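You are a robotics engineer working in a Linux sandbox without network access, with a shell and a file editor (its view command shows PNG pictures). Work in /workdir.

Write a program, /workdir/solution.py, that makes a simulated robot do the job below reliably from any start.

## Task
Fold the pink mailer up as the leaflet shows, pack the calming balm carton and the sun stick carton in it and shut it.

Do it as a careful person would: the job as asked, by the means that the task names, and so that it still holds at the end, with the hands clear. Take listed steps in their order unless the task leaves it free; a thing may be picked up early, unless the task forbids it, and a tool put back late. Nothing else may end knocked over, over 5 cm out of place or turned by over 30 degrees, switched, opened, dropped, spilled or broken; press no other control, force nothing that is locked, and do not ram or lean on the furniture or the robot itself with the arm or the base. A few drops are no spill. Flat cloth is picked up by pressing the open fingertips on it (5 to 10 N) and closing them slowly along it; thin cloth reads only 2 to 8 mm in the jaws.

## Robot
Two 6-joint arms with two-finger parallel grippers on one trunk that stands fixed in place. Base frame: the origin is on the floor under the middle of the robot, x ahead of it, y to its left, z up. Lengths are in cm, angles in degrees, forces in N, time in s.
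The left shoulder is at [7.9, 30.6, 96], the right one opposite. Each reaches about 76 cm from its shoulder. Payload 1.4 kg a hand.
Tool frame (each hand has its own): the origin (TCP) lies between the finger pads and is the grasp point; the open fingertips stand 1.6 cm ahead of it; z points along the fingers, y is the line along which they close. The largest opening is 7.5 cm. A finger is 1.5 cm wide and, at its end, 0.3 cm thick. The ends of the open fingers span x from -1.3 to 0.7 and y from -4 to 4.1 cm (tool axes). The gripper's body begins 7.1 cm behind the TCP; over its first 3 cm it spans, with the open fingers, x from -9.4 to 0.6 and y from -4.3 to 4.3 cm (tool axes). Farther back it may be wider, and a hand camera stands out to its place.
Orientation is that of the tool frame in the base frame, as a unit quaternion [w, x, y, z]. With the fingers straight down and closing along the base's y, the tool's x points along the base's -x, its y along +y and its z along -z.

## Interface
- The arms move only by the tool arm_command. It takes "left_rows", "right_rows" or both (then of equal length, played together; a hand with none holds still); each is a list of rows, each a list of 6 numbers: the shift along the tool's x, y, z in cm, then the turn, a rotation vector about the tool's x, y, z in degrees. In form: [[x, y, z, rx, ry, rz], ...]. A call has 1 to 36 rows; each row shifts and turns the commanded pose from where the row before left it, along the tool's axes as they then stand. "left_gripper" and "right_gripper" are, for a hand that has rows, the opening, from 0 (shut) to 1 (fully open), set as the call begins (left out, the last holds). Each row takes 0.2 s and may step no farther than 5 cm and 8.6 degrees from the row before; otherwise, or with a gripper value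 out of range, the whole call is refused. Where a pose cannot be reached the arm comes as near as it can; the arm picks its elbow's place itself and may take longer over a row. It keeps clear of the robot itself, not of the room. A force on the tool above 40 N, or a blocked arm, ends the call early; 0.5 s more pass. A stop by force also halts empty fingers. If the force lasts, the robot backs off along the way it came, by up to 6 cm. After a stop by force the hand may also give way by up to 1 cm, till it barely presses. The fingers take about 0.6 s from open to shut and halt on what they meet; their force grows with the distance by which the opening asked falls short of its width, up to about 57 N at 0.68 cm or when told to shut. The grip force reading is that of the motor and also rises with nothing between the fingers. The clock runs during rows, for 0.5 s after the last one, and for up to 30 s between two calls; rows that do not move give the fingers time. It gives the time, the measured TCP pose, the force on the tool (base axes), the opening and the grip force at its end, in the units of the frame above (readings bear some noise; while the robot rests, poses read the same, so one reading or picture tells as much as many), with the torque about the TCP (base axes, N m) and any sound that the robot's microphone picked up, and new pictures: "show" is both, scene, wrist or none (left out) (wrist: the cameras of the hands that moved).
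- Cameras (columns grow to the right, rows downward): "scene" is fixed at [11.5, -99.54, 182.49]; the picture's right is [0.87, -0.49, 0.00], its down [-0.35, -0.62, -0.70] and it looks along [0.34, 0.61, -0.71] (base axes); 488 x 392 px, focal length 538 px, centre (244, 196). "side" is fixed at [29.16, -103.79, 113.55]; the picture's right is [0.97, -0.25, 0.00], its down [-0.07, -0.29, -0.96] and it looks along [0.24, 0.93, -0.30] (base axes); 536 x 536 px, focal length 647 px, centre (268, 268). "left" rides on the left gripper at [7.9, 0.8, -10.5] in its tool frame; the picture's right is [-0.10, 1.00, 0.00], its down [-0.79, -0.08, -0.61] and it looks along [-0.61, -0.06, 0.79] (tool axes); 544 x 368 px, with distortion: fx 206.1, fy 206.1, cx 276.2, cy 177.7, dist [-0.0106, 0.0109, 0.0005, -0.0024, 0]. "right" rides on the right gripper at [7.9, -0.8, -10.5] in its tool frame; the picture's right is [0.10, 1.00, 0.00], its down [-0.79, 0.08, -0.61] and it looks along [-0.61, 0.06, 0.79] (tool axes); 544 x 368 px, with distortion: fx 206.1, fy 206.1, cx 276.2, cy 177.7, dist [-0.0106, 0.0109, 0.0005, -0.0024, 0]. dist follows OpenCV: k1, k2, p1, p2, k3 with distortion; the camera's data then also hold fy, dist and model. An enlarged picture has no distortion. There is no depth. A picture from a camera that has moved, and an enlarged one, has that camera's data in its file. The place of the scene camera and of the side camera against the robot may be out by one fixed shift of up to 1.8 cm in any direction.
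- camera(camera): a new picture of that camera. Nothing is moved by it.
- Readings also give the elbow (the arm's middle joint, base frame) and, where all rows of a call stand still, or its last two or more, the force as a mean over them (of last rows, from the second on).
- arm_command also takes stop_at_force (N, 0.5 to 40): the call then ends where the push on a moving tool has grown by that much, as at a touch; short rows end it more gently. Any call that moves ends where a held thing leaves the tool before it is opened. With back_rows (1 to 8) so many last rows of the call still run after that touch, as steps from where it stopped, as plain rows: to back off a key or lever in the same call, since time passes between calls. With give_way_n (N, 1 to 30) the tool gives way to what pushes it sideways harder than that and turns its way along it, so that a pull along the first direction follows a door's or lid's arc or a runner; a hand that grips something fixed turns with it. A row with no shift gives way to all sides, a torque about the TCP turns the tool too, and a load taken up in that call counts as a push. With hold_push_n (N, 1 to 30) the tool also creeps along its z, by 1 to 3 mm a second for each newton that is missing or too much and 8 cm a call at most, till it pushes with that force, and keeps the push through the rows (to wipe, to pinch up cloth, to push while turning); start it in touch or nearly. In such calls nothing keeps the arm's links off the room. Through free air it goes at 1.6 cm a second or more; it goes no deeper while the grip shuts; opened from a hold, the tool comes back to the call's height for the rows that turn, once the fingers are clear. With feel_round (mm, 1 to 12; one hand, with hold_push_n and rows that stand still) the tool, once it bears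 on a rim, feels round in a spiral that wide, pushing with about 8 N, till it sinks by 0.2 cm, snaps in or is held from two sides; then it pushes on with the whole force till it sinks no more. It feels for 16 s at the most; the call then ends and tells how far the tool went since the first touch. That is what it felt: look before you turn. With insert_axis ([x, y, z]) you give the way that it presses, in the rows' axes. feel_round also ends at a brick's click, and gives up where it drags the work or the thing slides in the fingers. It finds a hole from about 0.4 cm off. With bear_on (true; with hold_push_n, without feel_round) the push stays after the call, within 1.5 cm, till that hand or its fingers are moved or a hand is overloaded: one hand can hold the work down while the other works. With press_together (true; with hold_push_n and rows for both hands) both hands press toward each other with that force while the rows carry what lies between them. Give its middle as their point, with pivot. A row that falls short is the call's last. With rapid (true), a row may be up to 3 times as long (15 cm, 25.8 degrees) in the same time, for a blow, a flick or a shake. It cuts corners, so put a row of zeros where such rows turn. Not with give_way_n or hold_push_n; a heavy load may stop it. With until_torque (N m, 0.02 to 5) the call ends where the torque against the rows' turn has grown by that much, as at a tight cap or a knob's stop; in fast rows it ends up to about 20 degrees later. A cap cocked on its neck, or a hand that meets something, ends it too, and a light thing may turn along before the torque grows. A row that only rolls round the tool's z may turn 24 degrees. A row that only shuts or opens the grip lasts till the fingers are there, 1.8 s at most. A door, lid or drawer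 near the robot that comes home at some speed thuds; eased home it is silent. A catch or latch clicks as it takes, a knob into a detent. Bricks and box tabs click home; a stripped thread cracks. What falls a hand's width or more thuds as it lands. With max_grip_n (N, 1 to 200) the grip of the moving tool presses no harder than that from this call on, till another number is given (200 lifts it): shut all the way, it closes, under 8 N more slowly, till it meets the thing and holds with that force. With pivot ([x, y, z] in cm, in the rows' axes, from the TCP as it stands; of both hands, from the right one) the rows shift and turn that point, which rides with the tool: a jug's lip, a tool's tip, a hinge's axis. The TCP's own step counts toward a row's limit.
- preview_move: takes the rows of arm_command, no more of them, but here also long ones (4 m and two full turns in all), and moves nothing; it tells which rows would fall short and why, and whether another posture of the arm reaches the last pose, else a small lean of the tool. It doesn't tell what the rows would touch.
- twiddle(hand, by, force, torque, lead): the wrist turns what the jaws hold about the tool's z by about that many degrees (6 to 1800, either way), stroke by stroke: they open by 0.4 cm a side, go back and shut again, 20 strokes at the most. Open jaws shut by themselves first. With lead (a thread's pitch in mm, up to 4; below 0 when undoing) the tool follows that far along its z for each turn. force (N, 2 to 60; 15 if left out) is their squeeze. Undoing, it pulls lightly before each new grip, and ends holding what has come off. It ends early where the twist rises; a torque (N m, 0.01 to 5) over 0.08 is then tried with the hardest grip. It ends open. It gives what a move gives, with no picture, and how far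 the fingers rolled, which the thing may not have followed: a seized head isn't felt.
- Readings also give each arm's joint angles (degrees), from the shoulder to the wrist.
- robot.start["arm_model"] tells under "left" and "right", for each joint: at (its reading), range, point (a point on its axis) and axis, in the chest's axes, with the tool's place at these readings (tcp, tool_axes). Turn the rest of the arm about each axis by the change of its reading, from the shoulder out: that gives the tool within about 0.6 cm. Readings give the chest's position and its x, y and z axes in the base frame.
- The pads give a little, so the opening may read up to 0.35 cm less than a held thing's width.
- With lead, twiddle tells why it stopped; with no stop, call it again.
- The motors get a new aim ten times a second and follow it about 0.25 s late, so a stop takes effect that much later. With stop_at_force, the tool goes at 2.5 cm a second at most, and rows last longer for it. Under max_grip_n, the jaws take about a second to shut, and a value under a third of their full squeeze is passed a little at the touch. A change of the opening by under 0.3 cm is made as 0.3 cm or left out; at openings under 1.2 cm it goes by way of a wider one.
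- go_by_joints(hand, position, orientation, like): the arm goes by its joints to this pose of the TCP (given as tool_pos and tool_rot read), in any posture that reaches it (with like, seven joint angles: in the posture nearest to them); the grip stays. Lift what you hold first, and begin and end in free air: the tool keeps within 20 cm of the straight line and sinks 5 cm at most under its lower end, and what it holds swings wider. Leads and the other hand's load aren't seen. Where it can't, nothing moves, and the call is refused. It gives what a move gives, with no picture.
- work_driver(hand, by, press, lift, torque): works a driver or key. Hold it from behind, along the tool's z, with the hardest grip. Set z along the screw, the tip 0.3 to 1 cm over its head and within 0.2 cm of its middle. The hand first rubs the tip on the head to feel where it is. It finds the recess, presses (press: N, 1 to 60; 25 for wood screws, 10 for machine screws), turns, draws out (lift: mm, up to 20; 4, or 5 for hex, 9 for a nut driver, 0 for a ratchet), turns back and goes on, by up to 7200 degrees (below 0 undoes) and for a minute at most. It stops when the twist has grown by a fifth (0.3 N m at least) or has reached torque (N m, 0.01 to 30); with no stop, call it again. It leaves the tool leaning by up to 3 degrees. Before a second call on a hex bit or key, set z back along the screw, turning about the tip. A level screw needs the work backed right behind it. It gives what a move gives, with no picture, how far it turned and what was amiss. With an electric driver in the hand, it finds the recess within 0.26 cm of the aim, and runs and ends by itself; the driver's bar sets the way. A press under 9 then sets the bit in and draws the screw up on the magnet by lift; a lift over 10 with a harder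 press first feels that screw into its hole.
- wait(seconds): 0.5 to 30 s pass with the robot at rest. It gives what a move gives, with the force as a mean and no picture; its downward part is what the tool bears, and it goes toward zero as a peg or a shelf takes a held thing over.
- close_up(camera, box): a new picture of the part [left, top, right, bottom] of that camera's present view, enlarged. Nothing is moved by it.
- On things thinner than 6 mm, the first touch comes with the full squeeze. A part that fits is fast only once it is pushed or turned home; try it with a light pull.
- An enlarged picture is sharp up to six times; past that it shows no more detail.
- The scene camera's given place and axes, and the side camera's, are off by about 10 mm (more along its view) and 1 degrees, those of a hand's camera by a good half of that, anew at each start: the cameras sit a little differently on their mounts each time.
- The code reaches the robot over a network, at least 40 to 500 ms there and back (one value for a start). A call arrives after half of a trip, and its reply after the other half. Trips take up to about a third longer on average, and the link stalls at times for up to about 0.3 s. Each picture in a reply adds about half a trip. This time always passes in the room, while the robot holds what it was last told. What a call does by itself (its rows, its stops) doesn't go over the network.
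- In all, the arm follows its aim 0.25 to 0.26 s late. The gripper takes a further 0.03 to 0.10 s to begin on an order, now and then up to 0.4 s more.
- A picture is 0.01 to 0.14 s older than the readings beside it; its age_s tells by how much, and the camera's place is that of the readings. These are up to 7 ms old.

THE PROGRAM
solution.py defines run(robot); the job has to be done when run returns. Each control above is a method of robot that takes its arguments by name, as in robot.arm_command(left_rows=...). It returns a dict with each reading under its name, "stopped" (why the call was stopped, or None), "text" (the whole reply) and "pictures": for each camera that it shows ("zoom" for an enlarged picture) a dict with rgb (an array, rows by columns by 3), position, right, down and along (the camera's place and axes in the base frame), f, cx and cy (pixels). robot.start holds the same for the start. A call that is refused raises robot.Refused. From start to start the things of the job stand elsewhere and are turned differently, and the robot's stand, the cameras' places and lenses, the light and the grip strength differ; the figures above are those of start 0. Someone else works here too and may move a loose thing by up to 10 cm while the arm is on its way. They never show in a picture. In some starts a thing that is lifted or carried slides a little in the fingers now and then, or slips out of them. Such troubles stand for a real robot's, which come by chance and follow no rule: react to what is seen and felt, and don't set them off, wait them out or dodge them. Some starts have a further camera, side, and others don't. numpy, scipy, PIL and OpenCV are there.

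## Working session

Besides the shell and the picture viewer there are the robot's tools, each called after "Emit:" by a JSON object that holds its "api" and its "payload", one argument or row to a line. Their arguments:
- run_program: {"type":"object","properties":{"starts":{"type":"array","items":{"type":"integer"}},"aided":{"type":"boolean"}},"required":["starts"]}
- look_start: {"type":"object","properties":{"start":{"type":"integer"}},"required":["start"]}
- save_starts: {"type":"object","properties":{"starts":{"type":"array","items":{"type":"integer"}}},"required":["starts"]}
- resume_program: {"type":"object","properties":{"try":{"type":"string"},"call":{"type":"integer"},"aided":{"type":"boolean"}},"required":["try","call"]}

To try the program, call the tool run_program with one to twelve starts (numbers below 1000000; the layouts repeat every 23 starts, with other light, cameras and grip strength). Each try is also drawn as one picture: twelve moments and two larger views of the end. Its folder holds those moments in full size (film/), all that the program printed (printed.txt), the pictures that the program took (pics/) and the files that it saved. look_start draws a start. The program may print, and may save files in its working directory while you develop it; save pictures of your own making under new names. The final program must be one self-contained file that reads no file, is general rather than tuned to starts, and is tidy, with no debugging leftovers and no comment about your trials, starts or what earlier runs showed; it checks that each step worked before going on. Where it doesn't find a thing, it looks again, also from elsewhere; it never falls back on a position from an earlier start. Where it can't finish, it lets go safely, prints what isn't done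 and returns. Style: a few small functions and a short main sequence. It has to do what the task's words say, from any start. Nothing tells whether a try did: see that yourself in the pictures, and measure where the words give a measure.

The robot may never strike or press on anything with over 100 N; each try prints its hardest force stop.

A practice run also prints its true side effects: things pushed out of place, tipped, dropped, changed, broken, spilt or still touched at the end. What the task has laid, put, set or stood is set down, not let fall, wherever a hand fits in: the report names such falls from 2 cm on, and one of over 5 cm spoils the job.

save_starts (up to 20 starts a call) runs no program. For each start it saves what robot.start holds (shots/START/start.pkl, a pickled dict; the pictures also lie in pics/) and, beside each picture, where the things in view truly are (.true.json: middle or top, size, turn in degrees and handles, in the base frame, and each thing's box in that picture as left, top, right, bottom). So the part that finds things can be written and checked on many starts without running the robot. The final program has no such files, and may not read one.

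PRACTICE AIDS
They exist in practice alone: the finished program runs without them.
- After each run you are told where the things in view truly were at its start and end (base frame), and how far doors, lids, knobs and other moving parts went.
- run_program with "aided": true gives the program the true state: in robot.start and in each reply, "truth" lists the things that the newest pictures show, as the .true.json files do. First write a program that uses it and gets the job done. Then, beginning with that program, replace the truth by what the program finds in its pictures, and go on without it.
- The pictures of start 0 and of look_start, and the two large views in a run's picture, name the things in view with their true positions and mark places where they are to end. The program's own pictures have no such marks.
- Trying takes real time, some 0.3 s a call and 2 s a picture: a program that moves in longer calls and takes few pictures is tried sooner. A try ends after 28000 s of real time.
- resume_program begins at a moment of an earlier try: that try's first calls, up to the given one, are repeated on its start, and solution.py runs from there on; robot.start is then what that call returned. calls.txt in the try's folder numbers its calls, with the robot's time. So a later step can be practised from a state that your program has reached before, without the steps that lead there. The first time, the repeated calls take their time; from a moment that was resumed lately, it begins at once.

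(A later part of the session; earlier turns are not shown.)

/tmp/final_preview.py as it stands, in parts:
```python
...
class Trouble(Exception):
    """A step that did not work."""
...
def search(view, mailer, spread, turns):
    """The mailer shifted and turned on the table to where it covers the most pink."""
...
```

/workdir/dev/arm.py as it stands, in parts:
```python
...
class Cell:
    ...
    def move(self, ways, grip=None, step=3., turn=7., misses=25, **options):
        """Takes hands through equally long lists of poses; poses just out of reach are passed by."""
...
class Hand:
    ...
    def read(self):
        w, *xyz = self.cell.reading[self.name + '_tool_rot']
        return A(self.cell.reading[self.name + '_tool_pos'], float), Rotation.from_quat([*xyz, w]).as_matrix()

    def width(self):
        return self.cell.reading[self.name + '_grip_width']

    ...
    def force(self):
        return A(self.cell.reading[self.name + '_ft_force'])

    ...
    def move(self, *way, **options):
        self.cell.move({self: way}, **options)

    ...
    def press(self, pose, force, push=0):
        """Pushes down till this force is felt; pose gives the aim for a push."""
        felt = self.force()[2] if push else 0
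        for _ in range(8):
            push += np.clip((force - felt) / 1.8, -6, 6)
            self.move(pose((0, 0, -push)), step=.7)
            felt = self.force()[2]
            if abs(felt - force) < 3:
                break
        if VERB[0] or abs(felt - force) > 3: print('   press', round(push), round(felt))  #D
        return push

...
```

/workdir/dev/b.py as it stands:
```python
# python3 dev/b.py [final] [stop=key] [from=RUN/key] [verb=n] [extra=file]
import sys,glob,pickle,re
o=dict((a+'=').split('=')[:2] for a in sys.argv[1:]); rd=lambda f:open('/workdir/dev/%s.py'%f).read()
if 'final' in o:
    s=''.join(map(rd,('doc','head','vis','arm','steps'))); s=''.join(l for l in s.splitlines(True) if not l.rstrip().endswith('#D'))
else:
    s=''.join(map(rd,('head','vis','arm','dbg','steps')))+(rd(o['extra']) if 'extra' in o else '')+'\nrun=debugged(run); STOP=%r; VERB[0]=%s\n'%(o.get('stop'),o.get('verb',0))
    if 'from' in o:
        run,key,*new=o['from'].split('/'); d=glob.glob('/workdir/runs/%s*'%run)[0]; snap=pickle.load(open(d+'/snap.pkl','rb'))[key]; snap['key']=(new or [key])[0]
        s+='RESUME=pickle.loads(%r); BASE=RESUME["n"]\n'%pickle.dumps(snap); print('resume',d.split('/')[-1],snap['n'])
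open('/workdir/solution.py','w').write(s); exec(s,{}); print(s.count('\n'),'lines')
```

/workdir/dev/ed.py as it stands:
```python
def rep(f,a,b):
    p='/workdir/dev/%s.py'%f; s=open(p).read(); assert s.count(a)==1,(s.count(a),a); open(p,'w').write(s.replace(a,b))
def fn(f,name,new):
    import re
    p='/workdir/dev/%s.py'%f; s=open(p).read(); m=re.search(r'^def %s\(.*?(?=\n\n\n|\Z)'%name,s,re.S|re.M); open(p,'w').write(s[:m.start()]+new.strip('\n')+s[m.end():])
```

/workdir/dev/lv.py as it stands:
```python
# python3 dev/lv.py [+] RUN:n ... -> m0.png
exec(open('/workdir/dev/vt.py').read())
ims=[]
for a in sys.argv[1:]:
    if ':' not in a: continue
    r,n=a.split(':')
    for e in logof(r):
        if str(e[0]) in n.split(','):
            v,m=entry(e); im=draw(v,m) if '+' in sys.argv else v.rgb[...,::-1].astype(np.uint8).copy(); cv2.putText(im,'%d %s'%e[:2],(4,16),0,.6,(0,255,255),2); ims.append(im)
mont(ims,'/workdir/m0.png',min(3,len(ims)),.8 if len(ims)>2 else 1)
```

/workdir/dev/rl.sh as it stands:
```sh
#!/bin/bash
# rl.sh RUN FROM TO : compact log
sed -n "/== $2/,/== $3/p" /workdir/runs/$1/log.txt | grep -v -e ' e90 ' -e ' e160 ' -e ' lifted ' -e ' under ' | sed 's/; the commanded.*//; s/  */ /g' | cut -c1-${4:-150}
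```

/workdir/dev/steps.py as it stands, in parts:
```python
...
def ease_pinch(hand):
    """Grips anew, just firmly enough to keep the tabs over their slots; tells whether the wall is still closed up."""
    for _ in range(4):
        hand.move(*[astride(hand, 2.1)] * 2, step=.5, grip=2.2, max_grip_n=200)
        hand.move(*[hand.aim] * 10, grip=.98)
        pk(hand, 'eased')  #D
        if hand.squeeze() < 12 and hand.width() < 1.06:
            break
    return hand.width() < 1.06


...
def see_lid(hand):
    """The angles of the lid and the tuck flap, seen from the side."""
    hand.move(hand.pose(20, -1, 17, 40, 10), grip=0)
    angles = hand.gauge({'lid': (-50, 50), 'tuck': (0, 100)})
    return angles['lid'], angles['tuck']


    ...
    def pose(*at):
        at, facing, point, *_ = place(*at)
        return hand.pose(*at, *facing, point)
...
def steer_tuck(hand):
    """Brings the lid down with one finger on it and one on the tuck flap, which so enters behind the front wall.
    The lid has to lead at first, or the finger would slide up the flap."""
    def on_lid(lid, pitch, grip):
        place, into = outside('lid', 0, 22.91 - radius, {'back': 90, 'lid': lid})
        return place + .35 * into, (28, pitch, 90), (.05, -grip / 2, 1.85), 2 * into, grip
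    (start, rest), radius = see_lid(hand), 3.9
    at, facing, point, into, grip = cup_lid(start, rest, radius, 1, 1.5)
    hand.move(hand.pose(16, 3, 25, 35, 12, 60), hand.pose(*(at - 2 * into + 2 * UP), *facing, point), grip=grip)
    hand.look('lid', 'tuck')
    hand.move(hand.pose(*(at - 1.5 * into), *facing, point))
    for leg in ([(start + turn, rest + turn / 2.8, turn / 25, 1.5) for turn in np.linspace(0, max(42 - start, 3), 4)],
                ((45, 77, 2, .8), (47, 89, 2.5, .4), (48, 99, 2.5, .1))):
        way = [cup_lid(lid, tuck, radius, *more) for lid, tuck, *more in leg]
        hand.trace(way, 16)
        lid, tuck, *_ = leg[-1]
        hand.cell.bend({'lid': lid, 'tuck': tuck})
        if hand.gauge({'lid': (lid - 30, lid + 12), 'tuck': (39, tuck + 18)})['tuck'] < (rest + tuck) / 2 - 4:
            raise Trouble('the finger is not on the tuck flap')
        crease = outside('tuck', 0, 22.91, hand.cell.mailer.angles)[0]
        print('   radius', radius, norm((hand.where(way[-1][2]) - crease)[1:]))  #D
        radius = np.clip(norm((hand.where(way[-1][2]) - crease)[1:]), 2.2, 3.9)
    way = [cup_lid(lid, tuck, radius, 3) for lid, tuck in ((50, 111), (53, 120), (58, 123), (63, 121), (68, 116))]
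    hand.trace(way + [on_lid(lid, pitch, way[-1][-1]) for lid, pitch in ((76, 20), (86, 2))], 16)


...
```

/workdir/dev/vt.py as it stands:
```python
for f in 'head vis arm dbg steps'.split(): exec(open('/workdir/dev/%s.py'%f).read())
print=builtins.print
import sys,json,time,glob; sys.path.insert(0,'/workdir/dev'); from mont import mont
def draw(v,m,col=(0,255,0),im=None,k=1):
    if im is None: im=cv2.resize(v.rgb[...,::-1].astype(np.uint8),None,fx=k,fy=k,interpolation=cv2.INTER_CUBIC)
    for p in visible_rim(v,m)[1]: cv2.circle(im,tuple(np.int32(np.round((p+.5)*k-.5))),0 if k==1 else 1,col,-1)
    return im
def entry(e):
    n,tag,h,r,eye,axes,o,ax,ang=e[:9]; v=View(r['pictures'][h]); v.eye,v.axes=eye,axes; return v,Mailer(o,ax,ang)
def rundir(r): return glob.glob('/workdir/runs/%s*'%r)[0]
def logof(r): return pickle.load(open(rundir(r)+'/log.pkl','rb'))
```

Emit:
{"api": "resume_program", "payload": {
  "try": "107_start70",
  "call": 579,
  "aided": true
}}

```text
start 70: the program ran to its end; ended at 1090 s after 60 calls; force stops 0; side effects: none; picture: runs/109_start70/film.png
truly, at the start (base frame, cm): pink mailer middle [50.6, -15.2, 74.1], turned -16.0 degrees; calming balm carton middle [47.9, 23.8, 74.9], turned -126.0 degrees; pink mailer inside top [50.7, -14.8, 74.3], turned -16.0 degrees; sun stick carton middle [54.6, -43.5, 74.9], turned -178.0 degrees
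truly, at the end (base frame, cm): calming balm carton middle [42.4, 2.4, 75.2], turned -96.0 degrees; pink mailer right wall top middle [41.0, -9.1, 80.4], turned to 92.5 degrees (shut 90.0, open 0.0); pink mailer left wall top middle [41.8, 7.9, 80.4], turned to 91.7 degrees (shut 90.0, open 0.0); pink mailer right outer wall middle [41.0, -9.5, 77.3], turned to 89.6 degrees (shut 90.0, open 0.0); pink mailer right inner wall middle [41.0, -8.8, 77.3], turned to 86.9 degrees (shut 90.0, open 0.0); pink mailer right lid wing middle [41.2, -8.1, 77.9], turned to 96.5 degrees (shut 90.0, open 0.0); pink mailer left outer wall middle [41.9, 8.2, 77.3], turned to 89.6 degrees (shut 90.0, open 0.0); pink mailer left inner wall middle [41.8, 7.5, 77.3], turned to 87.7 degrees (shut 90.0, open 0.0); pink mailer left lid wing middle [41.9, 6.8, 77.9], turned to 97.2 degrees (shut 90.0, open 0.0); pink mailer lid middle [41.5, -0.6, 80.2], turned to 91.3 degrees (shut 90.0, open 0.0); pink mailer front wall middle [35.7, -0.4, 77.3], turned to 89.3 degrees (shut 90.0, open 0.0); pink mailer tuck flap middle [36.0, -0.4, 77.2], turned to 88.3 degrees (shut 90.0, open 0.0); pink mailer back wall middle [47.0, -0.9, 77.3], turned to 91.1 degrees (shut 90.0, open 0.0)
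truly, parts that move: pink mailer right lid wing turns from 90 (shut) to 0 (open) degrees: 96.5 at the start, 96.5 to 96.5 on the way, 96.5 at the end; pink mailer right wall top turns from 90 (shut) to 0 (open) degrees: 92.5 at the start, 92.5 to 92.5 on the way, 92.5 at the end; pink mailer left wall top turns from 90 (shut) to 0 (open) degrees: 91.7 at the start, 91.7 to 91.7 on the way, 91.7 at the end; pink mailer left lid wing turns from 90 (shut) to 0 (open) degrees: 97.5 at the start, 97.2 to 97.5 on the way, 97.2 at the end; pink mailer right outer wall turns from 90 (shut) to 0 (open) degrees: 89.6 at the start, 89.6 to 89.6 on the way, 89.6 at the end; pink mailer left outer wall turns from 90 (shut) to 0 (open) degrees: 89.6 at the start, 89.6 to 89.6 on the way, 89.6 at the end; pink mailer right inner wall turns from 90 (shut) to 0 (open) degrees: 86.8 at the start, 86.8 to 86.9 on the way, 86.9 at the end; pink mailer left inner wall turns from 90 (shut) to 0 (open) degrees: 87.6 at the start, 87.6 to 87.7 on the way, 87.7 at the end
== shut_lid.1 579 t1010
581 see_lid l q0.86 d0.9,2  
   gauge L -2(1) T 48(49)
584 see_lid r q0.89 d2.7,1  
   gauge L -1(1) T 51(49)
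586 steer_tuck r q0.91 d0.8,1  
589 t0 r [ 0.1  3.2 19.9] want [ 0.   3.  20.1] lead [ 0.  -0.2  0. ] F [-1  2  1] # L=3 T=52
591 t1 r [ 0.1 -0.5 18.4] want [ 0.  -0.4 18.7] lead [ 0.  -0.2  0.1] F [-1  2  2] # L=19
593 t2 r [ 0.1 -3.2 16.4] want [ 0.  -3.3 16.5] lead [ 0.1 -0.3  0.1] F [-2  1  2] # B=91 L=31 T=58
595 t3 r [ 0.1 -5.2 13.7] want [ 0.  -5.5 13.6] lead [ 0.2 -0.5 -0.1] F [-1  2  0] # L=44 T=66
596 steer_tuck r q0.90 d0.1,1  
   gauge L 44(44) T 65(66)
   radius 3.9 3.051748699968106
598 t0 r [ 0.1 -4.9 12.9] want [ 0.  -4.8 12.8] lead [-0.1 -0.2 -0.3] F [0 0 2] # M41.1,-0.6 y-91 t0 T=79
600 t1 r [-0.  -4.9 11.8] want [ 0.  -4.7 11.9] lead [-0.1 -0.3 -0.4] F [ 0 -3  2] # L=47 T=88
602 t2 r [-0.1 -4.8 11.3] want [ 0.  -4.4 11.4] lead [-0.1 -0.3 -0.6] F [ 1 -1  3] # M41.2,-0.5 y-92 t0 L=50 T=93
603 steer_tuck r q0.84 d0.6,0  
   gauge L 50(50) T 92(93)
   radius 3.051748699968106 2.783109167464918
606 t0 r [-0.2 -3.9 11. ] want [ 0.  -3.9 10.9] lead [ 0.6 -0.4 -0.7] F [ 0 -3  2] # M41.5,-0.2 y-93 t0 T=109
609 t1 r [ 0.5 -4.2 10.7] want [ 0.  -3.7 10.3] lead [ 1.1 -0.9 -1.1] F [-2 -2  3] # L=54 T=116
611 t2 r [-0.5 -4.   9.3] want [ 0.  -3.8  9.5] lead [ 1.2 -0.9 -1.3] F [-1 -2  2] # M41.7,-0.4 y-92 t0 L=60 T=112
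614 t3 r [-0.2 -3.7  8.3] want [ 0.  -4.2  8.6] lead [ 1.2 -1.3 -1.9] F [ 0 -1  3] # L=63
616 t4 r [ 0.7 -4.7  7.8] want [ 0.  -4.6  7.8] lead [ 1.2 -1.5 -2.1] F [-3  1  1] # M41.7,-0.5 y-91 t0 L=69 T=109
619 t5 r [ 1.2 -3.9  6.9] want [ 0.  -2.2  8.7] lead [-0.1  0.5  0.2] F [ 1 -1  1] # M41.3,-0.7 y-93 t0 L=90 T=89
622 t6 r [ 0.2 -2.9  6.7] want [ 0.  -2.5  7.3] lead [-0.5  0.8  0.6] F [ 2 -3  0] 
624 off r [ 0.1 -4.5  8.2]  F [-2  2 -1] 
629 see_top r q0.92 d1.0,1  
   gauge L 88(91) T 85(88)
   press 4 6
635 see_top r q0.92 d0.1,0  
   gauge L 88(91) T 85(88)
639  t=1089 F=89 B=91 L=91 T=88 lG=97 rG=96 rBE=90 lO=90 lW=92 lI=88 rO=90 rW=92 rI=87 
The mailer is packed and shut.
```

```bash
cd /workdir && python3 - <<'EOF'
exec(open('/workdir/dev/ed.py').read())
rep('steps',"(start, rest), radius = see_lid(hand), 3.9","(start, rest), radius = see_lid(hand), 4.1")
EOF
dev/rl.sh 099_start70 latch_side.2 pack.1 190 | tail -22; echo ....; dev/rl.sh 099_start75 crease_back.1 pack.1 170 | grep -v gauge
```

```text
== latch_side.2 381 t629
 !! 382 latch_side stopped in row 2 (left hand): the held thing left the tool
387 pinched l [ 9. -5. 8.5] w2.35 g8 p47 r1 F [2 0 0] # M41.4,-1.3 y-93 t0 lO=90 lW=99 lI=61
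391 pinched l [ 9.4 -4.5 8.9] w0.88 g26 p47 r2 F [ 3 -1 1] # M41.4,-1.4 y-92 t0 lW=69 lI=111
394 eased l [ 9.6 -4.2 7.6] w1.09 g8 p48 r1 F [ 3 -1 4] # M41.4,-1.4 y-93 t0 
397 eased l [ 9.6 -4. 7.7] w1.09 g7 p48 r1 F [ 3 -1 3] 
 !! 399 ease_pinch stopped in row 3 (left hand): the held thing left the tool
401 eased l [ 9.6 -4. 7.7] w0.95 g7 p48 r2 F [3 0 2] 
 ~ 402 heard: click, click
405 pressed 18 l [ 9. -3.7 6.5] w0.99 g9 p48 r4 F [ 6 -7 26] # lW=91 lI=90
407 opened l [ 7.9 -3.7 6.4] w4.18 g0 p48 r4 F [ 0 -1 17] # lI=87
 !! 408 press ['left (row 3: the arm would meet the other arm; short by 0.5 cm and 1.0 degrees)']
 !! 409 press stopped in row 14 (left hand): the force on the tool passed its limit at 42 N (the readings are from []
 choose [351. 311.3]
== pack.1 416 t688
....
== crease_back.1 152 t225
186 over r [ 2.2 -2.8 2. ] 7 F [20 -1 25] # M41.0,3.9 y178 t0 B=141 L=-27 lG=-4 lBE=-13 rBE=-13
189 crease_back l q0.83 d0.9,1 # B=82 L=-4 T=18 lG=-1 rBE=-1
192 t=282 F=70 B=82 L=-4 T=18 
crease_back: the back wall does not stay up
 FAILED [('crease_back', 947)]
195 t=282 F=70 B=82 L=-4 T=18 
207 pin l q0.59 d0.7,1 # lBE=-1
237 over r [ 2.7 -1.9 2.2] 8 F [19 -2 29] # M41.0,4.2 y177 t0 B=161 L=-58 lG=-7 lBE=-77 rBE=-77
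240 crease_back l q0.80 d0.6,1 lBE~-60 # B=93 L=-31 lG=-1 rBE=-44
243 t=351 F=69 B=93 L=-31 T=18 rBE=-44 
== face_robot.1 243 t351
246 face_robot r q0.92 d2.4,4 lBE~-60 # lBE=-44
254 face_robot r q0.93 d2.6,2 lBE~-60 # M42.1,-1.2 y-89 t0 
== close_side.1 254 t378
== hold.1 254 t378
256 hold l q0.68 d1.0,2 lBE~-60 F~81 # B=87
263 held l [ 2.8 -5.8 4.7] F [ 0 -2 13] # M40.8,-0.3 y-87 t0 F=89 rBE=-40
== fold_ears.1 263 t394
273 see_side r q0.91 d0.7,0 lBE~-60 # rBE=72
281 see_side r q0.91 d0.8,0 lBE~-60 # rBE=76
289 see_side r q0.93 d0.6,0 lBE~-60 # M42.3,0.9 y-83 t0 rBE=78
297 see_side r q0.88 d0.4,1 lBE~-60 # lBE=-42 rBE=90
305 see_side r q0.91 d0.1,0 lBE~-60 # rFE=78
== raise_side.1 305 t466
319 raise_side r q0.27 d2.1,2 lBE~-60 # rFE=88 rO=79 rI=2
close_side: the mailer is not to be seen
322 t=484 F=88 B=85 L=-30 rFE=88 rBE=90 rO=79 rW=6 rI=2 
332 find_mailer l q0.52 d3.0,1 rO~87 lBE~-60 # rFE=78 rO=44
== hold.1+ 332 t498
334 hold l q0.60 d1.4,1 rO~87 lBE~-60 # F=70
341 held l [ 2.4 -6. 5.4] F [ 3 -3 12] # M41.6,0.1 y-87 t0 F=86 rFE=80 rO=40
== fold_ears.1+ 341 t514
== raise_side.1+ 343 t516
354 raise_side r q0.78 d2.3,2 lBE~-60 # rFE=88 rO=80
== roll_side.1 354 t531
== latch_side.1 364 t542
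369 pinched r [ 8.1 -4.7 8.8] w2.41 g9 p48 r2 F [-1 0 2] # rFE=90 rO=90 rW=93 rI=68
373 pinched r [ 6.8 -3.2 8.9] w0.90 g28 p49 r4 F [ 2 -1 -1] # M41.9,0.3 y-85 t0 rW=60 rI=119
376 eased r [ 8.3 -3.9 8.5] w1.06 g19 p49 r3 F [ 1 -1 2] # M41.9,0.3 y-86 t0 rW=69 rI=111
379 eased r [ 6.8 -3.3 8.2] w1.10 g9 p49 r2 F [ 1 -1 2] 
382 eased r [ 6.6 -4.2 8.2] w1.06 g18 p49 r3 F [ 1 -1 2] 
385 eased r [ 8.1 -4.4 8.3] w1.10 g10 p49 r2 F [ 1 -1 2] 
389 pinched r [ 8.2 -4.6 9. ] w0.89 g30 p49 r4 F [ 1 -1 -2] # M42.0,0.2 y-85 t0 rW=60 rI=119
392 eased r [ 8. -4.7 8.2] w1.14 g8 p49 r2 F [ 0 -1 2] # M42.0,0.2 y-86 t0 rW=68 rI=112
395 eased r [ 6.6 -4.3 7.9] w1.12 g12 p49 r2 F [ 1 -1 2] 
398 eased r [ 6.7 -4.5 8.1] w1.09 g6 p49 r3 F [0 1 1] 
401 eased r [ 6.6 -3.8 7.3] w1.15 g8 p49 r2 F [-1 2 2] 
405 pinched r [ 8.1 -4.7 9. ] w0.89 g33 p49 r5 F [ 1 1 -2] # M42.1,0.2 y-85 t0 rW=61 rI=119
408 eased r [ 6.7 -4. 7.3] w1.15 g9 p49 r2 F [ 1 -1 2] # rW=69 rI=111
411 eased r [ 6.6 -4. 7.4] w1.13 g12 p49 r2 F [ 1 -1 1] 
414 eased r [ 6.7 -3.8 7.9] w1.09 g18 p49 r2 F [ 2 -1 2] # M42.2,0.2 y-86 t0 
417 eased r [ 7.9 -4.5 8. ] w1.14 g9 p49 r2 F [0 1 0] 
421 pinched r [ 6.7 -4.5 8.7] w0.89 g32 p49 r5 F [3 1 0] # M42.3,0.2 y-85 t0 rW=61 rI=119
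424 eased r [ 7.9 -4.7 8.1] w1.10 g7 p49 r2 F [ 1 -1 2] # rW=69 rI=111
427 eased r [ 8.3 -4.5 8.2] w1.06 g19 p49 r3 F [2 0 3] 
430 eased r [ 8.3 -4.9 8.2] w1.13 g11 p49 r2 F [1 0 1] 
 !! 432 ease_pinch stopped in row 6 (right hand): the held thing left the tool
434 eased r [ 7. -4. 7.2] w0.86 g54 p49 r5 F [2 1 4] # M42.7,0.4 y-85 t1 F=84 rW=64 rI=116
448 pressed 15 r [ 7. -3.8 7.1] w0.91 g54 p48 r4 F [ 5 -11 26] # M42.3,1.0 y-82 t0 B=90 lBE=-10
450 rocked r [ 7. -3.7 7. ] w0.98 g54 p48 r2 F [ 10 -12 26] # rW=67 rI=113
452 rocked r [ 6.6 -3.4 6.3] w1.40 g34 p50 r-2 F [ 2 -6 21] # rW=75 rI=106
 ~ 453 heard: click, click
454 opened r [ 6.1 -3.8 5.9] w4.16 g0 p48 r-6 F [-5 0 11] # M42.4,0.8 y-83 t0 rW=85 rI=94
457 seated r [ 7.1 -3.5 5.7] w4.20 g0 p48 r-10 F [-2 -9 30] # rW=94 rI=86
 choose [298.5 269.7]
463 choose r q0.83 d3.1,6 # M42.0,0.4 y-86 t0 F=88
== close_side.2 464 t701
== hold.2 464 t701
466 hold r q0.87 d1.9,3 
473 held r [ 4. -5.6 3.7] F [ 1 -2 8] # M41.6,0.0 y-85 t1 F=91
== fold_ears.2 473 t716
475 see_side l q0.87 d0.8,1 # M41.6,0.0 y-85 t0 
483 see_side l q0.85 d0.1,0 # lBE=76
491 see_side l q0.90 d0.1,0 # lBE=80
499 see_side l q0.90 d0.1,0 # lFE=91
== raise_side.2 499 t759
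511 raise_side l q0.80 d1.3,2 # M42.0,-0.3 y-86 t0 lBE=89 lO=83
== roll_side.2 511 t774
== latch_side.2 524 t788
529 pinched l [ 7.8 -4.9 8.1] w2.50 g9 p47 r2 F [ 0 -1 -3] # M42.4,-0.4 y-87 t0 lO=90 lW=98 lI=62
533 pinched l [ 8.5 -4.7 8.3] w0.89 g32 p47 r3 F [ 2 1 -2] # M42.5,-0.4 y-86 t0 lFE=90 lW=69 lI=111
 !! 535 ease_pinch stopped in row 3 (left hand): the held thing left the tool
537 eased l [ 9.7 -4.4 7.8] w1.01 g5 p48 r2 F [ 1 -2 3] # M42.6,-0.4 y-85 t0 B=88 lW=76 lI=104
 ~ 538 heard: click, click
541 pressed 14 l [ 9.5 -3.9 6.9] w1.02 g6 p48 r4 F [ 5 -6 28] # M42.7,-0.4 y-86 t0 lW=89 lI=92
543 opened l [ 7.1 -3.9 6.8] w4.22 g0 p49 r4 F [ 1 -4 19] # lI=90
545 seated l [ 7.1 -3.8 6.8] w4.24 g1 p49 r5 F [ 3 -4 22] 
 choose [334.1 300.8]
551 choose l q0.80 d1.0,2 # M42.6,-0.8 y-85 t0 
== pack.1 552 t827
```

```bash
cd /workdir && for s in 69 71 72 73 74 76 77 78; do echo "## $s: $(grep -E '^== ' runs/099_start$s/log.txt | awk '{printf "%s:%s ", substr($2,1,9), $3}')"; grep -E "!!|astray|FAILED|press [0-9]" runs/099_start$s/log.txt | grep -v "held thing\|steer_tuck" | cut -c1-170 | head -8; done
```

```text
## 69: calibrate:0 find_mail:9 park.1:13 park.2:55 lay_sidew:71 crease_fr:106 raise_tuc:153 crease_ba:184 face_robo:221 close_sid:232 hold.1:232 fold_ears:241 raise_sid:259 roll_side:270 latch_sid:281 close_sid:315 hold.2:315 fold_ears:324 raise_sid:342 roll_side:354 latch_sid:365 pack.1:393 pack.2:414 crease_tu:435 fold_wing:458 shut_lid.:539 
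  FAILED [('park', 794), ('check_held', 782)]
  !! 308 press stopped in row 16 (right hand): the force on the tool passed its limit at 40 N (the readings are fro []
## 71: calibrate:0 find_mail:9 park.1:13 park.2:27 lay_sidew:43 crease_fr:58 raise_tuc:104 crease_ba:135 face_robo:170 close_sid:181 hold.1:181 fold_ears:190 raise_sid:216 roll_side:227 latch_sid:238 close_sid:274 hold.2:274 fold_ears:283 raise_sid:309 roll_side:320 latch_sid:331 pack.1:359 pack.2:380 crease_tu:401 fold_wing:424 shut_lid.:504 
  FAILED [('shut_lid', 1393)]
  !! 607 shut_lid  ['right(row 9: joint 4 at its end (1 is at the shoulder); short by 0.5 cm and 1.0 degrees)']
  FAILED [('shut_lid', 1389), ('see_top', 1339), ('gauge', 572), ('look', 560)]
## 72: calibrate:0 find_mail:9 park.1:13 park.2:29 lay_sidew:43 crease_fr:53 raise_tuc:100 crease_ba:132 face_robo:166 close_sid:177 hold.1:177 fold_ears:186 raise_sid:204 roll_side:216 latch_sid:228 close_sid:266 hold.2:266 fold_ears:275 raise_sid:293 roll_side:306 latch_sid:319 pack.1:424 pack.2:470 
  !! 351 press  ['left (row 3: the arm would meet the other arm; short by 0.6 cm and 1.0 degrees)']
  !! 352 press  ['left (row 1: the arm would meet the other arm; short by 0.6 cm and 1.0 degrees)']
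  !! 353 press  ['left (row 1: the arm would meet the other arm; short by 0.7 cm and 1.0 degrees)']
  !! 354 press  ['left (row 1: the arm would meet the other arm; short by 0.7 cm and 1.0 degrees)']
  !! 355 press  ['left (row 1: the arm would meet the other arm; short by 0.7 cm and 1.0 degrees)']
  !! 356 press  ['left (row 1: the arm would meet the other arm; short by 0.7 cm and 1.0 degrees)']
  !! 357 press  ['left (row 1: the arm would meet the other arm; short by 0.7 cm and 1.0 degrees)']
  !! 358 press  ['left (row 1: the arm would meet the other arm; short by 0.6 cm and 1.0 degrees)']
## 73: calibrate:0 find_mail:9 park.1:13 park.2:29 lay_sidew:43 crease_fr:56 raise_tuc:104 crease_ba:135 face_robo:168 close_sid:179 hold.1:179 fold_ears:188 raise_sid:206 roll_side:217 latch_sid:228 close_sid:261 hold.2:261 fold_ears:270 raise_sid:288 roll_side:299 latch_sid:312 pack.1:340 pack.2:361 crease_tu:382 fold_wing:405 shut_lid.:488 
## 74: calibrate:0 find_mail:9 park.1:13 park.2:27 lay_sidew:46 crease_fr:66 raise_tuc:112 crease_ba:143 face_robo:182 close_sid:193 hold.1:193 fold_ears:202 raise_sid:220 roll_side:231 latch_sid:242 close_sid:307 hold.2:307 fold_ears:316 raise_sid:334 roll_side:345 latch_sid:355 pack.1:383 pack.2:404 crease_tu:425 fold_wing:448 shut_lid.:530 
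## 76: calibrate:0 find_mail:9 park.1:13 park.2:27 lay_sidew:41 crease_fr:51 raise_tuc:97 crease_ba:128 face_robo:158 close_sid:169 hold.1:169 fold_ears:178 raise_sid:196 roll_side:207 latch_sid:218 close_sid:253 hold.2:253 fold_ears:262 raise_sid:280 roll_side:291 latch_sid:302 pack.1:329 pack.2:350 crease_tu:371 fold_wing:394 shut_lid.:476 
## 77: calibrate:0 find_mail:9 park.1:13 park.2:28 lay_sidew:42 crease_fr:57 raise_tuc:102 crease_ba:123 face_robo:163 close_sid:174 hold.1:174 fold_ears:183 raise_sid:201 roll_side:214 latch_sid:225 close_sid:263 hold.2:263 fold_ears:272 raise_sid:290 roll_side:303 latch_sid:314 pack.1:343 pack.2:364 crease_tu:410 fold_wing:433 shut_lid.:545 
  FAILED [('pack', 1237), ('put_in', 1200), ('pick_up', 776), ('check_held', 782)]
## 78: calibrate:0 find_mail:9 park.1:13 park.2:28 lay_sidew:42 crease_fr:47 raise_tuc:84 crease_ba:116 face_robo:149 close_sid:160 hold.1:160 fold_ears:169 raise_sid:187 roll_side:199 latch_sid:209 close_sid:247 hold.2:247 fold_ears:256 raise_sid:274 roll_side:286 latch_sid:301 pack.1:445 pack.2:466 crease_tu:487 fold_wing:510 shut_lid.:591 
  !! 27 go_home  ['left (row 1: joint 4 at its end (1 is at the shoulder); short by 2.7 cm and 0.0 degrees)']
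  !! 320 press  ['left (row 2: the arm would meet the other arm; short by 0.4 cm and 1.0 degrees)']
  !! 321 press  ['left (row 1: the arm would meet the other arm; short by 0.6 cm and 1.0 degrees)']
  !! 322 press  ['left (row 1: the arm would meet the other arm; short by 0.8 cm and 1.0 degrees)']
  !! 323 press  ['left (row 1: the arm would meet the other arm; short by 0.7 cm and 1.0 degrees)']
  !! 324 press  ['left (row 1: the arm would meet the other arm; short by 0.7 cm and 1.0 degrees)']
  !! 325 press  ['left (row 1: the arm would meet the other arm; short by 0.7 cm and 1.0 degrees)']
  !! 326 press  ['left (row 1: the arm would meet the other arm; short by 0.7 cm and 1.0 degrees)']
```

```bash
cd /workdir && for s in 72 78; do echo "## $s"; dev/rl.sh 099_start$s latch_side.2 pack.1 170 | awk '/meet the other arm/{n++; if(n>2) next} {print}' ; grep -c "meet the other" runs/099_start$s/log.txt; done; echo "## 74";  dev/rl.sh 099_start74 latch_side.1 close_side.2 170; echo "## 77";  dev/rl.sh 099_start77 fold_wings.1 shut_lid.1 170 | grep -v gauge; python3 dev/lv.py + 099_start75:305,319,354
```

```text
## 72
== latch_side.2 319 t491
324 pinched l [ 9.5 -5. 8.8] w2.21 g10 p48 r1 F [ 0 0 -2] # M41.1,-0.7 y-91 t0 B=89 lO=90 lW=99 lI=61
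328 pinched l [10.1 -4.8 9.2] w1.09 g31 p48 r2 F [4 0 0] # lW=70 lI=106
331 eased l [ 9.3 -4. 7.9] w1.06 g10 p48 r2 F [2 1 1] # lI=109
334 eased l [ 9.4 -4. 8. ] w1.09 g9 p48 r2 F [1 0 1] 
337 eased l [10.1 -4.3 7.8] w1.03 g21 p48 r2 F [2 0 0] 
 !! 339 ease_pinch stopped in row 10 (left hand): the held thing left the tool
340 eased l [ 9.3 -4.3 7.7] w0.85 g47 p48 r4 F [-1 0 0] # M41.3,-0.5 y-90 t0 lW=71
344 pressed 14 l [ 8.6 -4.3 7.8] w0.87 g47 p49 r6 F [ 6 -10 27] 
346 rocked l [ 8.5 -3.7 7.4] w0.92 g48 p50 r7 F [ 6 -6 23] # M41.8,-0.9 y-90 t0 
348 rocked l [ 8.3 -3.5 7.1] w0.93 g50 p50 r8 F [ 7 -7 22] # lI=108
 ~ 349 heard: click, click
350 opened l [ 7.9 -3.6 6.6] w4.23 g0 p49 r8 F [-1 -2 13] # M41.9,-0.9 y-91 t0 lW=87 lI=93
 !! 351 press ['left (row 3: the arm would meet the other arm; short by 0.6 cm and 1.0 degrees)']
 !! 352 press ['left (row 1: the arm would meet the other arm; short by 0.6 cm and 1.0 degrees)']
 choose [310.7 275.2]
423 choose l q0.91 d2.7,3 # M40.5,0.2 y-88 t0 lW=92 lI=87
 astray left [-0.6 1.1 -1.3] [-6.2 10.6 0.3]
== pack.1 424 t603
67
## 78
== latch_side.2 301 t497
306 pinched l [ 9.3 -4.7 8.3] w2.48 g10 p47 r1 F [ 2 -1 -1] # M41.4,-0.9 y-91 t0 B=88 lFE=90 lO=90 lW=98 lI=61
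310 pinched l [ 9.9 -4.4 8.5] w0.92 g27 p47 r3 F [2 1 0] # M41.5,-0.9 y-90 t0 lW=69 lI=111
 !! 312 ease_pinch stopped in row 3 (left hand): the held thing left the tool
314 eased l [ 9.5 -3.7 8.1] w0.99 g9 p48 r3 F [ 2 -2 4] # lW=72 lI=108
 ~ 315 heard: click, click
317 pressed 12 l [ 9.8 -4.1 7.4] w1.06 g5 p49 r4 F [ 4 -7 25] # M41.7,-1.0 y-91 t0 lW=90 lI=91
319 opened l [ 8.5 -4.1 7.5] w4.22 g0 p49 r4 F [ 1 -4 17] 
 !! 320 press ['left (row 2: the arm would meet the other arm; short by 0.4 cm and 1.0 degrees)']
 !! 321 press ['left (row 1: the arm would meet the other arm; short by 0.6 cm and 1.0 degrees)']
 choose [319. 287.6]
444 choose l q0.77 d2.1,1 # M40.8,-0.3 y-88 t0 
 astray left [-0.6 1.2 -1.8] [-4.6 9.4 0.7]
== pack.1 445 t649
119
## 74
== latch_side.1 242 t369
247 pinched r [ 8.7 -5.2 8.5] w0.88 g27 p48 r-1 F [ 1 1 -1] # rBE=90 rO=90 rW=69 rI=111
250 eased r [ 8.9 -4.9 8.2] w0.95 g7 p49 r-1 F [ 2 -1 2] # rW=66 rI=114
264 pressed 15 r [ 8.8 -4.8 7.5] w0.95 g6 p49 r-2 F [ 5 -8 27] # M41.8,1.1 y-87 t0 B=91 lBE=-12 rW=69 rI=111
266 rocked r [ 8.7 -4.8 7.4] w1.02 g9 p48 r-6 F [ 5 -10 29] 
268 rocked r [ 8.8 -4.9 7.6] w1.12 g9 p48 r-8 F [ 5 -10 28] 
270 opened r [ 7.4 -5. 7.5] w4.22 g0 p50 r-6 F [-3 -4 16] # rO=88 rW=74 rI=76
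273 seated r [ 6.5 -3.9 6.9] w4.25 g2 p49 r-9 F [ 0 -8 31] # rW=78 rI=74
278 pinched r [ 8.7 -5.2 8.3] w1.02 g8 p48 r-1 F [ 0 0 -1] # M41.8,1.0 y-88 t0 rO=90 rW=69 rI=109
281 eased r [ 8.6 -4.8 8.1] w0.99 g10 p49 r-0 F [ 1 -3 2] 
 !! 282 right_back_wall stopped in row 1 (right hand): the held thing left the tool
 ~ 294 heard: click, click
296 pressed 18 r [ 8.9 -5. 7.5] w0.95 g7 p48 r-4 F [ 5 -9 31] # M41.9,1.0 y-87 t0 rW=90 rI=90
298 opened r [ 7. -4.8 7.3] w4.22 g0 p49 r-4 F [ 0 -4 20] # rI=89
300 seated r [ 6.9 -4.8 7.3] w4.25 g0 p49 r-4 F [ 0 -6 22] 
 choose [369.7 335.2]
== close_side.2 307 t491
## 77
== fold_wings.1 433 t729
435 see_wings r q0.87 d0.7,0 # T=56
445 held l [ 3.2 -5.7 4.9] F [ 4 -2 13] # F=90
450 pinched r [11.6 5.6 12.6] 0.25 F [1 1 2] 
457 fold_wing r q0.94 d1.2,1 # rG=37
467 flat r [ 4.7 5.2 12.8] 0.63 F [ 2 -2 0] # L=4 rG=172
474 see_wings r q0.86 d0.8,1 # L=-3 rG=96
484 held r [ 3.1 -5.6 4.6] F [ 0 -1 11] # M41.1,-0.3 y-88 t0 rG=84
489 pinched l [11.3 5.8 13. ] 0.27 F [0 0 0] # M41.2,-0.3 y-89 t0 L=-0 lG=2
494 see_lid l q0.79 d0.3,1 rG~96 lG~38 # M41.1,-0.2 y-88 t0 
496 fold_wing l q0.90 d0.6,2 rG~96 # lG=35
506 flat l [ 4.3 4.9 12.4] 0.68 F [ 3 -1 1] # L=4 lG=172
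513 see_wings r q0.86 d1.3,2 # L=-3 lG=96
523 held l [ 2.3 -5.7 5. ] F [ 1 -1 10] # M40.7,0.4 y-88 t0 
537 flat r [ 4.5 5.2 12.8] 0.63 F [ 2 -2 1] # L=4 rG=172
544 see_wings r q0.89 d0.7,1 # L=-3 rG=101
== shut_lid.1 545 t958
```

View /workdir/m0.png

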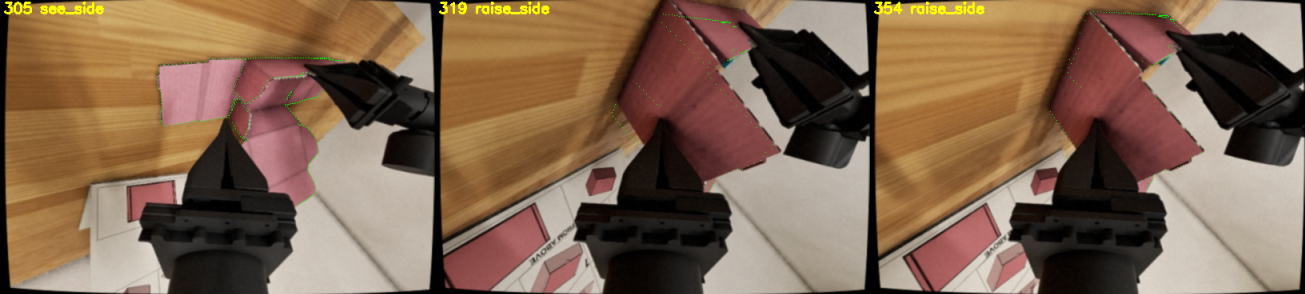

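```bash
cd /workdir && python3 - <<'EOF'
exec(open('/workdir/dev/ed.py').read())
rep('arm','''            short = (re.search(r'out of reach.*?row (\\d+)', self.reading['text'])
                     or re.search(r'row (\\d+).*held thing left', self.reading['stopped'] or ''))
            if short or self.reading['stopped']:
                for hand in self.hands if self.reading['stopped'] else ways:
                    hand.aim = hand.read()
                misses -= 1
                if not short or not misses:
                    raise Trouble(self.reading['stopped'] or 'a pose is out of reach')
            done = int(short[1]) if short else 36
''','''            stopped = self.reading['stopped'] or ''
            short = (re.search(r'out of reach.*?row (\\d+)', self.reading['text'])
                     or re.search(r'row (\\d+).*held thing left', stopped))
            done = int(short[1]) if short else 36
            if short or stopped:
                for hand in self.hands if stopped else ways:
                    loaded = not stopped and norm(hand.force()) > 12          # it then stands well off its aim
                    hand.aim = filled[hand][done - 1] if loaded else hand.read()
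                misses -= 1
                if not short or not misses:
                    raise Trouble(stopped or 'a pose is out of reach')
''')
rep('arm',"self.move(pose((0, 0, -push)), step=.7)","self.move(pose((0, 0, -push)), step=.7, misses=3)")
rep('steps',"""            break
    return hand.width() < 1.06""","""            break
    return hand.width() < 1.16""")
EOF
python3 dev/b.py
```

```text
1467 lines
```

Emit:
{"api": "run_program", "payload": {
  "starts": [79,80,81,82,83,84,85,86,87,88],
  "aided": true
}}

```text
start 79: the program ran to its end; ended at 961 s after 590 calls; force stops 0; side effects: none; picture: runs/110_start79/film.png
truly, at the start (base frame, cm): pink mailer middle [48.5, -1.3, 74.1], turned -46.0 degrees; calming balm carton middle [49.6, 35.8, 74.9], turned -91.0 degrees; pink mailer inside top [48.8, -1.0, 74.3], turned -46.0 degrees; sun stick carton middle [47.9, -31.0, 74.9], turned 12.0 degrees; pink mailer left inner wall middle [35.5, 12.4, 74.1], turned to 0.0 degrees (shut 90.0, open 0.0); pink mailer left wall top middle [37.9, 9.9, 74.1], turned to 0.0 degrees (shut 90.0, open 0.0); pink mailer left outer wall middle [40.3, 7.4, 74.1], turned to -0.0 degrees (shut 90.0, open 0.0); pink mailer left back ear middle [47.2, 12.7, 74.1], turned to 0.0 degrees (shut 90.0, open 0.0); pink mailer left front ear middle [34.7, 0.7, 74.1], turned to -0.0 degrees (shut 90.0, open 0.0); pink mailer front wall middle [42.2, -7.3, 74.1], turned to 0.0 degrees (shut 90.0, open 0.0); pink mailer left lid wing middle [54.3, 18.0, 74.1], turned to 0.0 degrees (shut 90.0, open 0.0); pink mailer right front ear middle [49.8, -15.2, 74.1], turned to -0.0 degrees (shut 90.0, open 0.0); pink mailer back wall middle [54.9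, 4.8, 74.1], turned to -0.0 degrees (shut 90.0, open 0.0); pink mailer lid middle [61.2, 10.7, 74.1], turned to -0.0 degrees (shut 90.0, open 0.0); pink mailer right outer wall middle [56.8, -10.0, 74.1], turned to -0.0 degrees (shut 90.0, open 0.0); pink mailer right wall top middle [59.2, -12.5, 74.1], turned to 0.0 degrees (shut 90.0, open 0.0)
truly, at the end (base frame, cm): pink mailer middle [40.3, -1.2, 74.1], turned -90.0 degrees; calming balm carton middle [41.2, 1.6, 75.2], turned -89.0 degrees; pink mailer inside top [40.7, -1.2, 74.3], turned -90.0 degrees; sun stick carton middle [41.2, -4.3, 75.2], turned 91.0 degrees; pink mailer right wall top middle [40.3, -9.7, 80.4], turned to 93.6 degrees (shut 90.0, open 0.0); pink mailer right front ear middle [37.1, -9.7, 77.2], turned to 89.5 degrees (shut 90.0, open 0.0); pink mailer left wall top middle [40.3, 7.3, 80.4], turned to 92.3 degrees (shut 90.0, open 0.0); pink mailer right outer wall middle [40.3, -10.1, 77.3], turned to 89.6 degrees (shut 90.0, open 0.0); pink mailer right inner wall middle [40.3, -9.4, 77.3], turned to 85.8 degrees (shut 90.0, open 0.0); pink mailer right lid wing middle [40.4, -8.7, 77.9], turned to 95.2 degrees (shut 90.0, open 0.0); pink mailer left front ear middle [37.1, 7.3, 77.2], turned to 89.5 degrees (shut 90.0, open 0.0); pink mailer left outer wall middle [40.3, 7.6, 77.3], turned to 89.6 degrees (shut 90.0, open 0.0); pink mailer right back ear middle [43.3, -9.7, 77.1], turned to 89.5 degrees (shut 90.0, open 0.0); pink mailer left inner wall middle [40.3, 6.9, 77.3], turned to 87.1 degrees (shut 90.0, open 0.0); pink mailer left lid wing middle [40.4, 6.3, 77.9], turned to 95.4 degrees (shut 90.0, open 0.0); pink mailer left back ear middle [43.4, 7.3, 77.1], turned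 to 89.5 degrees (shut 90.0, open 0.0)
truly, parts that move: pink mailer left inner wall turns from 90 (shut) to 0 (open) degrees: 0 at the start, -0.1 to 111.8 on the way, 87.1 at the end; pink mailer left wall top turns from 90 (shut) to 0 (open) degrees: 0 at the start, -0.1 to 99.1 on the way, 92.3 at the end; pink mailer left outer wall turns from 90 (shut) to 0 (open) degrees: -0 at the start, -0 to 90.5 on the way, 89.6 at the end; pink mailer left back ear turns from 90 (shut) to 0 (open) degrees: 0 at the start, -76.9 to 165.2 on the way, 89.5 at the end; pink mailer left front ear turns from 90 (shut) to 0 (open) degrees: -0 at the start, -0 to 168.1 on the way, 89.5 at the end; pink mailer front wall turns from 90 (shut) to 0 (open) degrees: 0 at the start, 0 to 132.3 on the way, 89.3 at the end; pink mailer left lid wing turns from 90 (shut) to 0 (open) degrees: 0 at the start, 0 to 172 on the way, 95.4 at the end; pink mailer right front ear turns from 90 (shut) to 0 (open) degrees: -0 at the start, -0 to 163.4 on the way, 89.5 at the end
pack@383:the calming balm carton is not in the hand
590  t=961 lG=95 rG=95 lFE=90 rFE=90 lBE=90 rBE=90 lO=90 lW=92 lI=87 rO=90 rW=94 rI=86 
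The mailer is packed and shut.

start 80: the program ran to its end; ended at 1241 s after 739 calls; force stops 1, the hardest at 48 N; side effects: none; picture: runs/110_start80/film.png
truly, at the start (base frame, cm): pink mailer middle [45.9, -5.5, 74.1], turned -165.0 degrees; calming balm carton middle [54.1, 27.4, 74.9], turned -15.0 degrees; pink mailer inside top [46.0, -5.9, 74.3], turned -165.0 degrees; sun stick carton middle [30.7, -30.5, 74.9], turned 38.0 degrees; pink mailer right wall top middle [30.9, -9.5, 74.1], turned to 0.0 degrees (shut 90.0, open 0.0); pink mailer right inner wall middle [27.6, -10.4, 74.1], turned to 0.0 degrees (shut 90.0, open 0.0); pink mailer right outer wall middle [34.3, -8.6, 74.1], turned to -0.0 degrees (shut 90.0, open 0.0); pink mailer right back ear middle [37.5, -16.7, 74.1], turned to 0.0 degrees (shut 90.0, open 0.0); pink mailer right front ear middle [33.0, 0.0, 74.1], turned to -0.0 degrees (shut 90.0, open 0.0); pink mailer right lid wing middle [40.8, -25.0, 74.1], turned to 0.0 degrees (shut 90.0, open 0.0); pink mailer back wall middle [48.2, -14.0, 74.1], turned to -0.0 degrees (shut 90.0, open 0.0); pink mailer front wall middle [43.6, 3.0, 74.1], turned to 0.0 degrees (shut 90.0, open 0.0); pink mailer lid middle [50.5, -22.3, 74.1], turned to -0.0 degrees (shut 90.0, open 0.0); pink mailer tuck flap middle [52.6, -30.3, 74.1], turned to -0.0 degrees (shut 90.0, open 0.0); pink mailer left back ear middle [58.8, -11.0, 74.1], turned to 0.0 degrees (shut 90.0, open 0.0); pink mailer left outer wall middle [57.5, -2.3, 74.1], turned to -0.0 degrees (shut 90.0, open 0.0)
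truly, at the end (base frame, cm): pink mailer middle [41.8, -0.8, 74.2], turned -90.0 degrees; calming balm carton middle [44.1, 46.5, 74.9], turned -92.0 degrees; pink mailer inside top [42.2, -0.8, 74.3], turned -90.0 degrees; sun stick carton middle [44.2, -46.6, 74.9], turned 91.0 degrees; pink mailer right wall top middle [41.8, -9.3, 80.4], turned to 94.9 degrees (shut 90.0, open 0.0); pink mailer right front ear middle [38.7, -9.3, 77.1], turned to 89.5 degrees (shut 90.0, open 0.0); pink mailer right lid wing middle [50.1, -10.8, 85.2], turned to 0.1 degrees (shut 90.0, open 0.0); pink mailer right outer wall middle [41.8, -9.7, 77.3], turned to 89.6 degrees (shut 90.0, open 0.0); pink mailer right inner wall middle [41.8, -9.0, 77.3], turned to 85.4 degrees (shut 90.0, open 0.0); pink mailer right back ear middle [44.9, -9.3, 77.1], turned to 89.5 degrees (shut 90.0, open 0.0); pink mailer front wall middle [36.2, -0.8, 77.3], turned to 91.2 degrees (shut 90.0, open 0.0); pink mailer lid middle [50.1, -0.8, 85.2], turned to -31.3 degrees (shut 90.0, open 0.0); pink mailer tuck flap middle [53.3, -0.8, 92.7], turned to 20.2 degrees (shut 90.0, open 0.0); pink mailer back wall middle [47.4, -0.8, 77.3], turned to 91.2 degrees (shut 90.0, open 0.0); pink mailer left inner wall middle [41.7, 18.1, 74.3], turned to 0.7 degrees (shut 90.0, open 0.0); pink mailer left front ear middle [36.2, 10.2, 77.2], turned to 1.4 degrees (shut 90.0, open 0.0)
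truly, parts that move: pink mailer right wall top turns from 90 (shut) to 0 (open) degrees: 0 at the start, 0 to 95.1 on the way, 94.9 at the end; pink mailer right inner wall turns from 90 (shut) to 0 (open) degrees: 0 at the start, 0 to 115.1 on the way, 85.4 at the end; pink mailer right outer wall turns from 90 (shut) to 0 (open) degrees: -0 at the start, -0 to 90.4 on the way, 89.6 at the end; pink mailer right back ear turns from 90 (shut) to 0 (open) degrees: 0 at the start, -76.3 to 172 on the way, 89.5 at the end; pink mailer right front ear turns from 90 (shut) to 0 (open) degrees: -0 at the start, -0.1 to 168.8 on the way, 89.5 at the end; pink mailer right lid wing turns from 90 (shut) to 0 (open) degrees: 0 at the start, 0 to 0.1 on the way, 0.1 at the end; pink mailer back wall turns from 90 (shut) to 0 (open) degrees: -0 at the start, -0 to 160.4 on the way, 91.2 at the end; pink mailer front wall turns from 90 (shut) to 0 (open) degrees: 0 at the start, 0 to 134.2 on the way, 91.2 at the end
close_side@356:stopped in row 2 (right hand): the force on t
close_side@529:the side wall is not locked
close_side@736:the side wall is not locked
  FAILED [('close_side', 1200)]
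739  t=1240 F=91 B=91 L=-31 T=20 rFE=90 rBE=90 rO=90 rW=95 rI=85 # M41.8,-0.8 y-90 t0

start 81: the program ran to its end; ended at 958 s after 592 calls; force stops 0; side effects: none; picture: runs/110_start81/film.png
truly, at the start (base frame, cm): pink mailer middle [35.8, 9.5, 74.1], turned -95.0 degrees; calming balm carton middle [51.1, 34.7, 74.9], turned -69.0 degrees; pink mailer inside top [36.2, 9.5, 74.3], turned -95.0 degrees; sun stick carton middle [46.0, -22.2, 74.9], turned 49.0 degrees; pink mailer left inner wall middle [37.5, 28.4, 74.1], turned to 0.0 degrees (shut 90.0, open 0.0); pink mailer left wall top middle [37.2, 25.0, 74.1], turned to 0.0 degrees (shut 90.0, open 0.0); pink mailer left front ear middle [28.1, 21.3, 74.1], turned to -0.0 degrees (shut 90.0, open 0.0); pink mailer left outer wall middle [36.9, 21.5, 74.1], turned to -0.0 degrees (shut 90.0, open 0.0); pink mailer right inner wall middle [34.1, -9.3, 74.1], turned to 0.0 degrees (shut 90.0, open 0.0); pink mailer right wall top middle [34.4, -5.9, 74.1], turned to 0.0 degrees (shut 90.0, open 0.0)
truly, at the end (base frame, cm): pink mailer middle [40.6, -0.6, 74.1], turned -94.0 degrees; calming balm carton middle [40.3, 2.1, 75.2], turned -95.0 degrees; pink mailer inside top [41.0, -0.6, 74.3], turned -94.0 degrees; sun stick carton middle [41.0, -4.6, 75.2], turned 83.0 degrees; pink mailer right wall top middle [40.0, -9.1, 80.4], turned to 91.0 degrees (shut 90.0, open 0.0); pink mailer right front ear middle [36.8, -8.8, 77.2], turned to 89.5 degrees (shut 90.0, open 0.0); pink mailer left wall top middle [41.3, 7.9, 80.4], turned to 92.4 degrees (shut 90.0, open 0.0); pink mailer right outer wall middle [40.0, -9.4, 77.3], turned to 89.6 degrees (shut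 90.0, open 0.0); pink mailer right inner wall middle [40.0, -8.7, 77.3], turned to 88.3 degrees (shut 90.0, open 0.0); pink mailer right lid wing middle [40.2, -8.1, 77.9], turned to 95.4 degrees (shut 90.0, open 0.0); pink mailer left front ear middle [38.1, 8.1, 77.2], turned to 89.5 degrees (shut 90.0, open 0.0); pink mailer right back ear middle [43.1, -9.3, 77.1], turned to 89.5 degrees (shut 90.0, open 0.0); pink mailer left outer wall middle [41.3, 8.2, 77.3], turned to 89.6 degrees (shut 90.0, open 0.0); pink mailer left inner wall middle [41.2, 7.5, 77.3], turned to 87.0 degrees (shut 90.0, open 0.0); pink mailer left lid wing middle [41.3, 6.9, 77.9], turned to 95.3 degrees (shut 90.0, open 0.0); pink mailer left back ear middle [44.4, 7.7, 77.1], turned to 89.5 degrees (shut 90.0, open 0.0)
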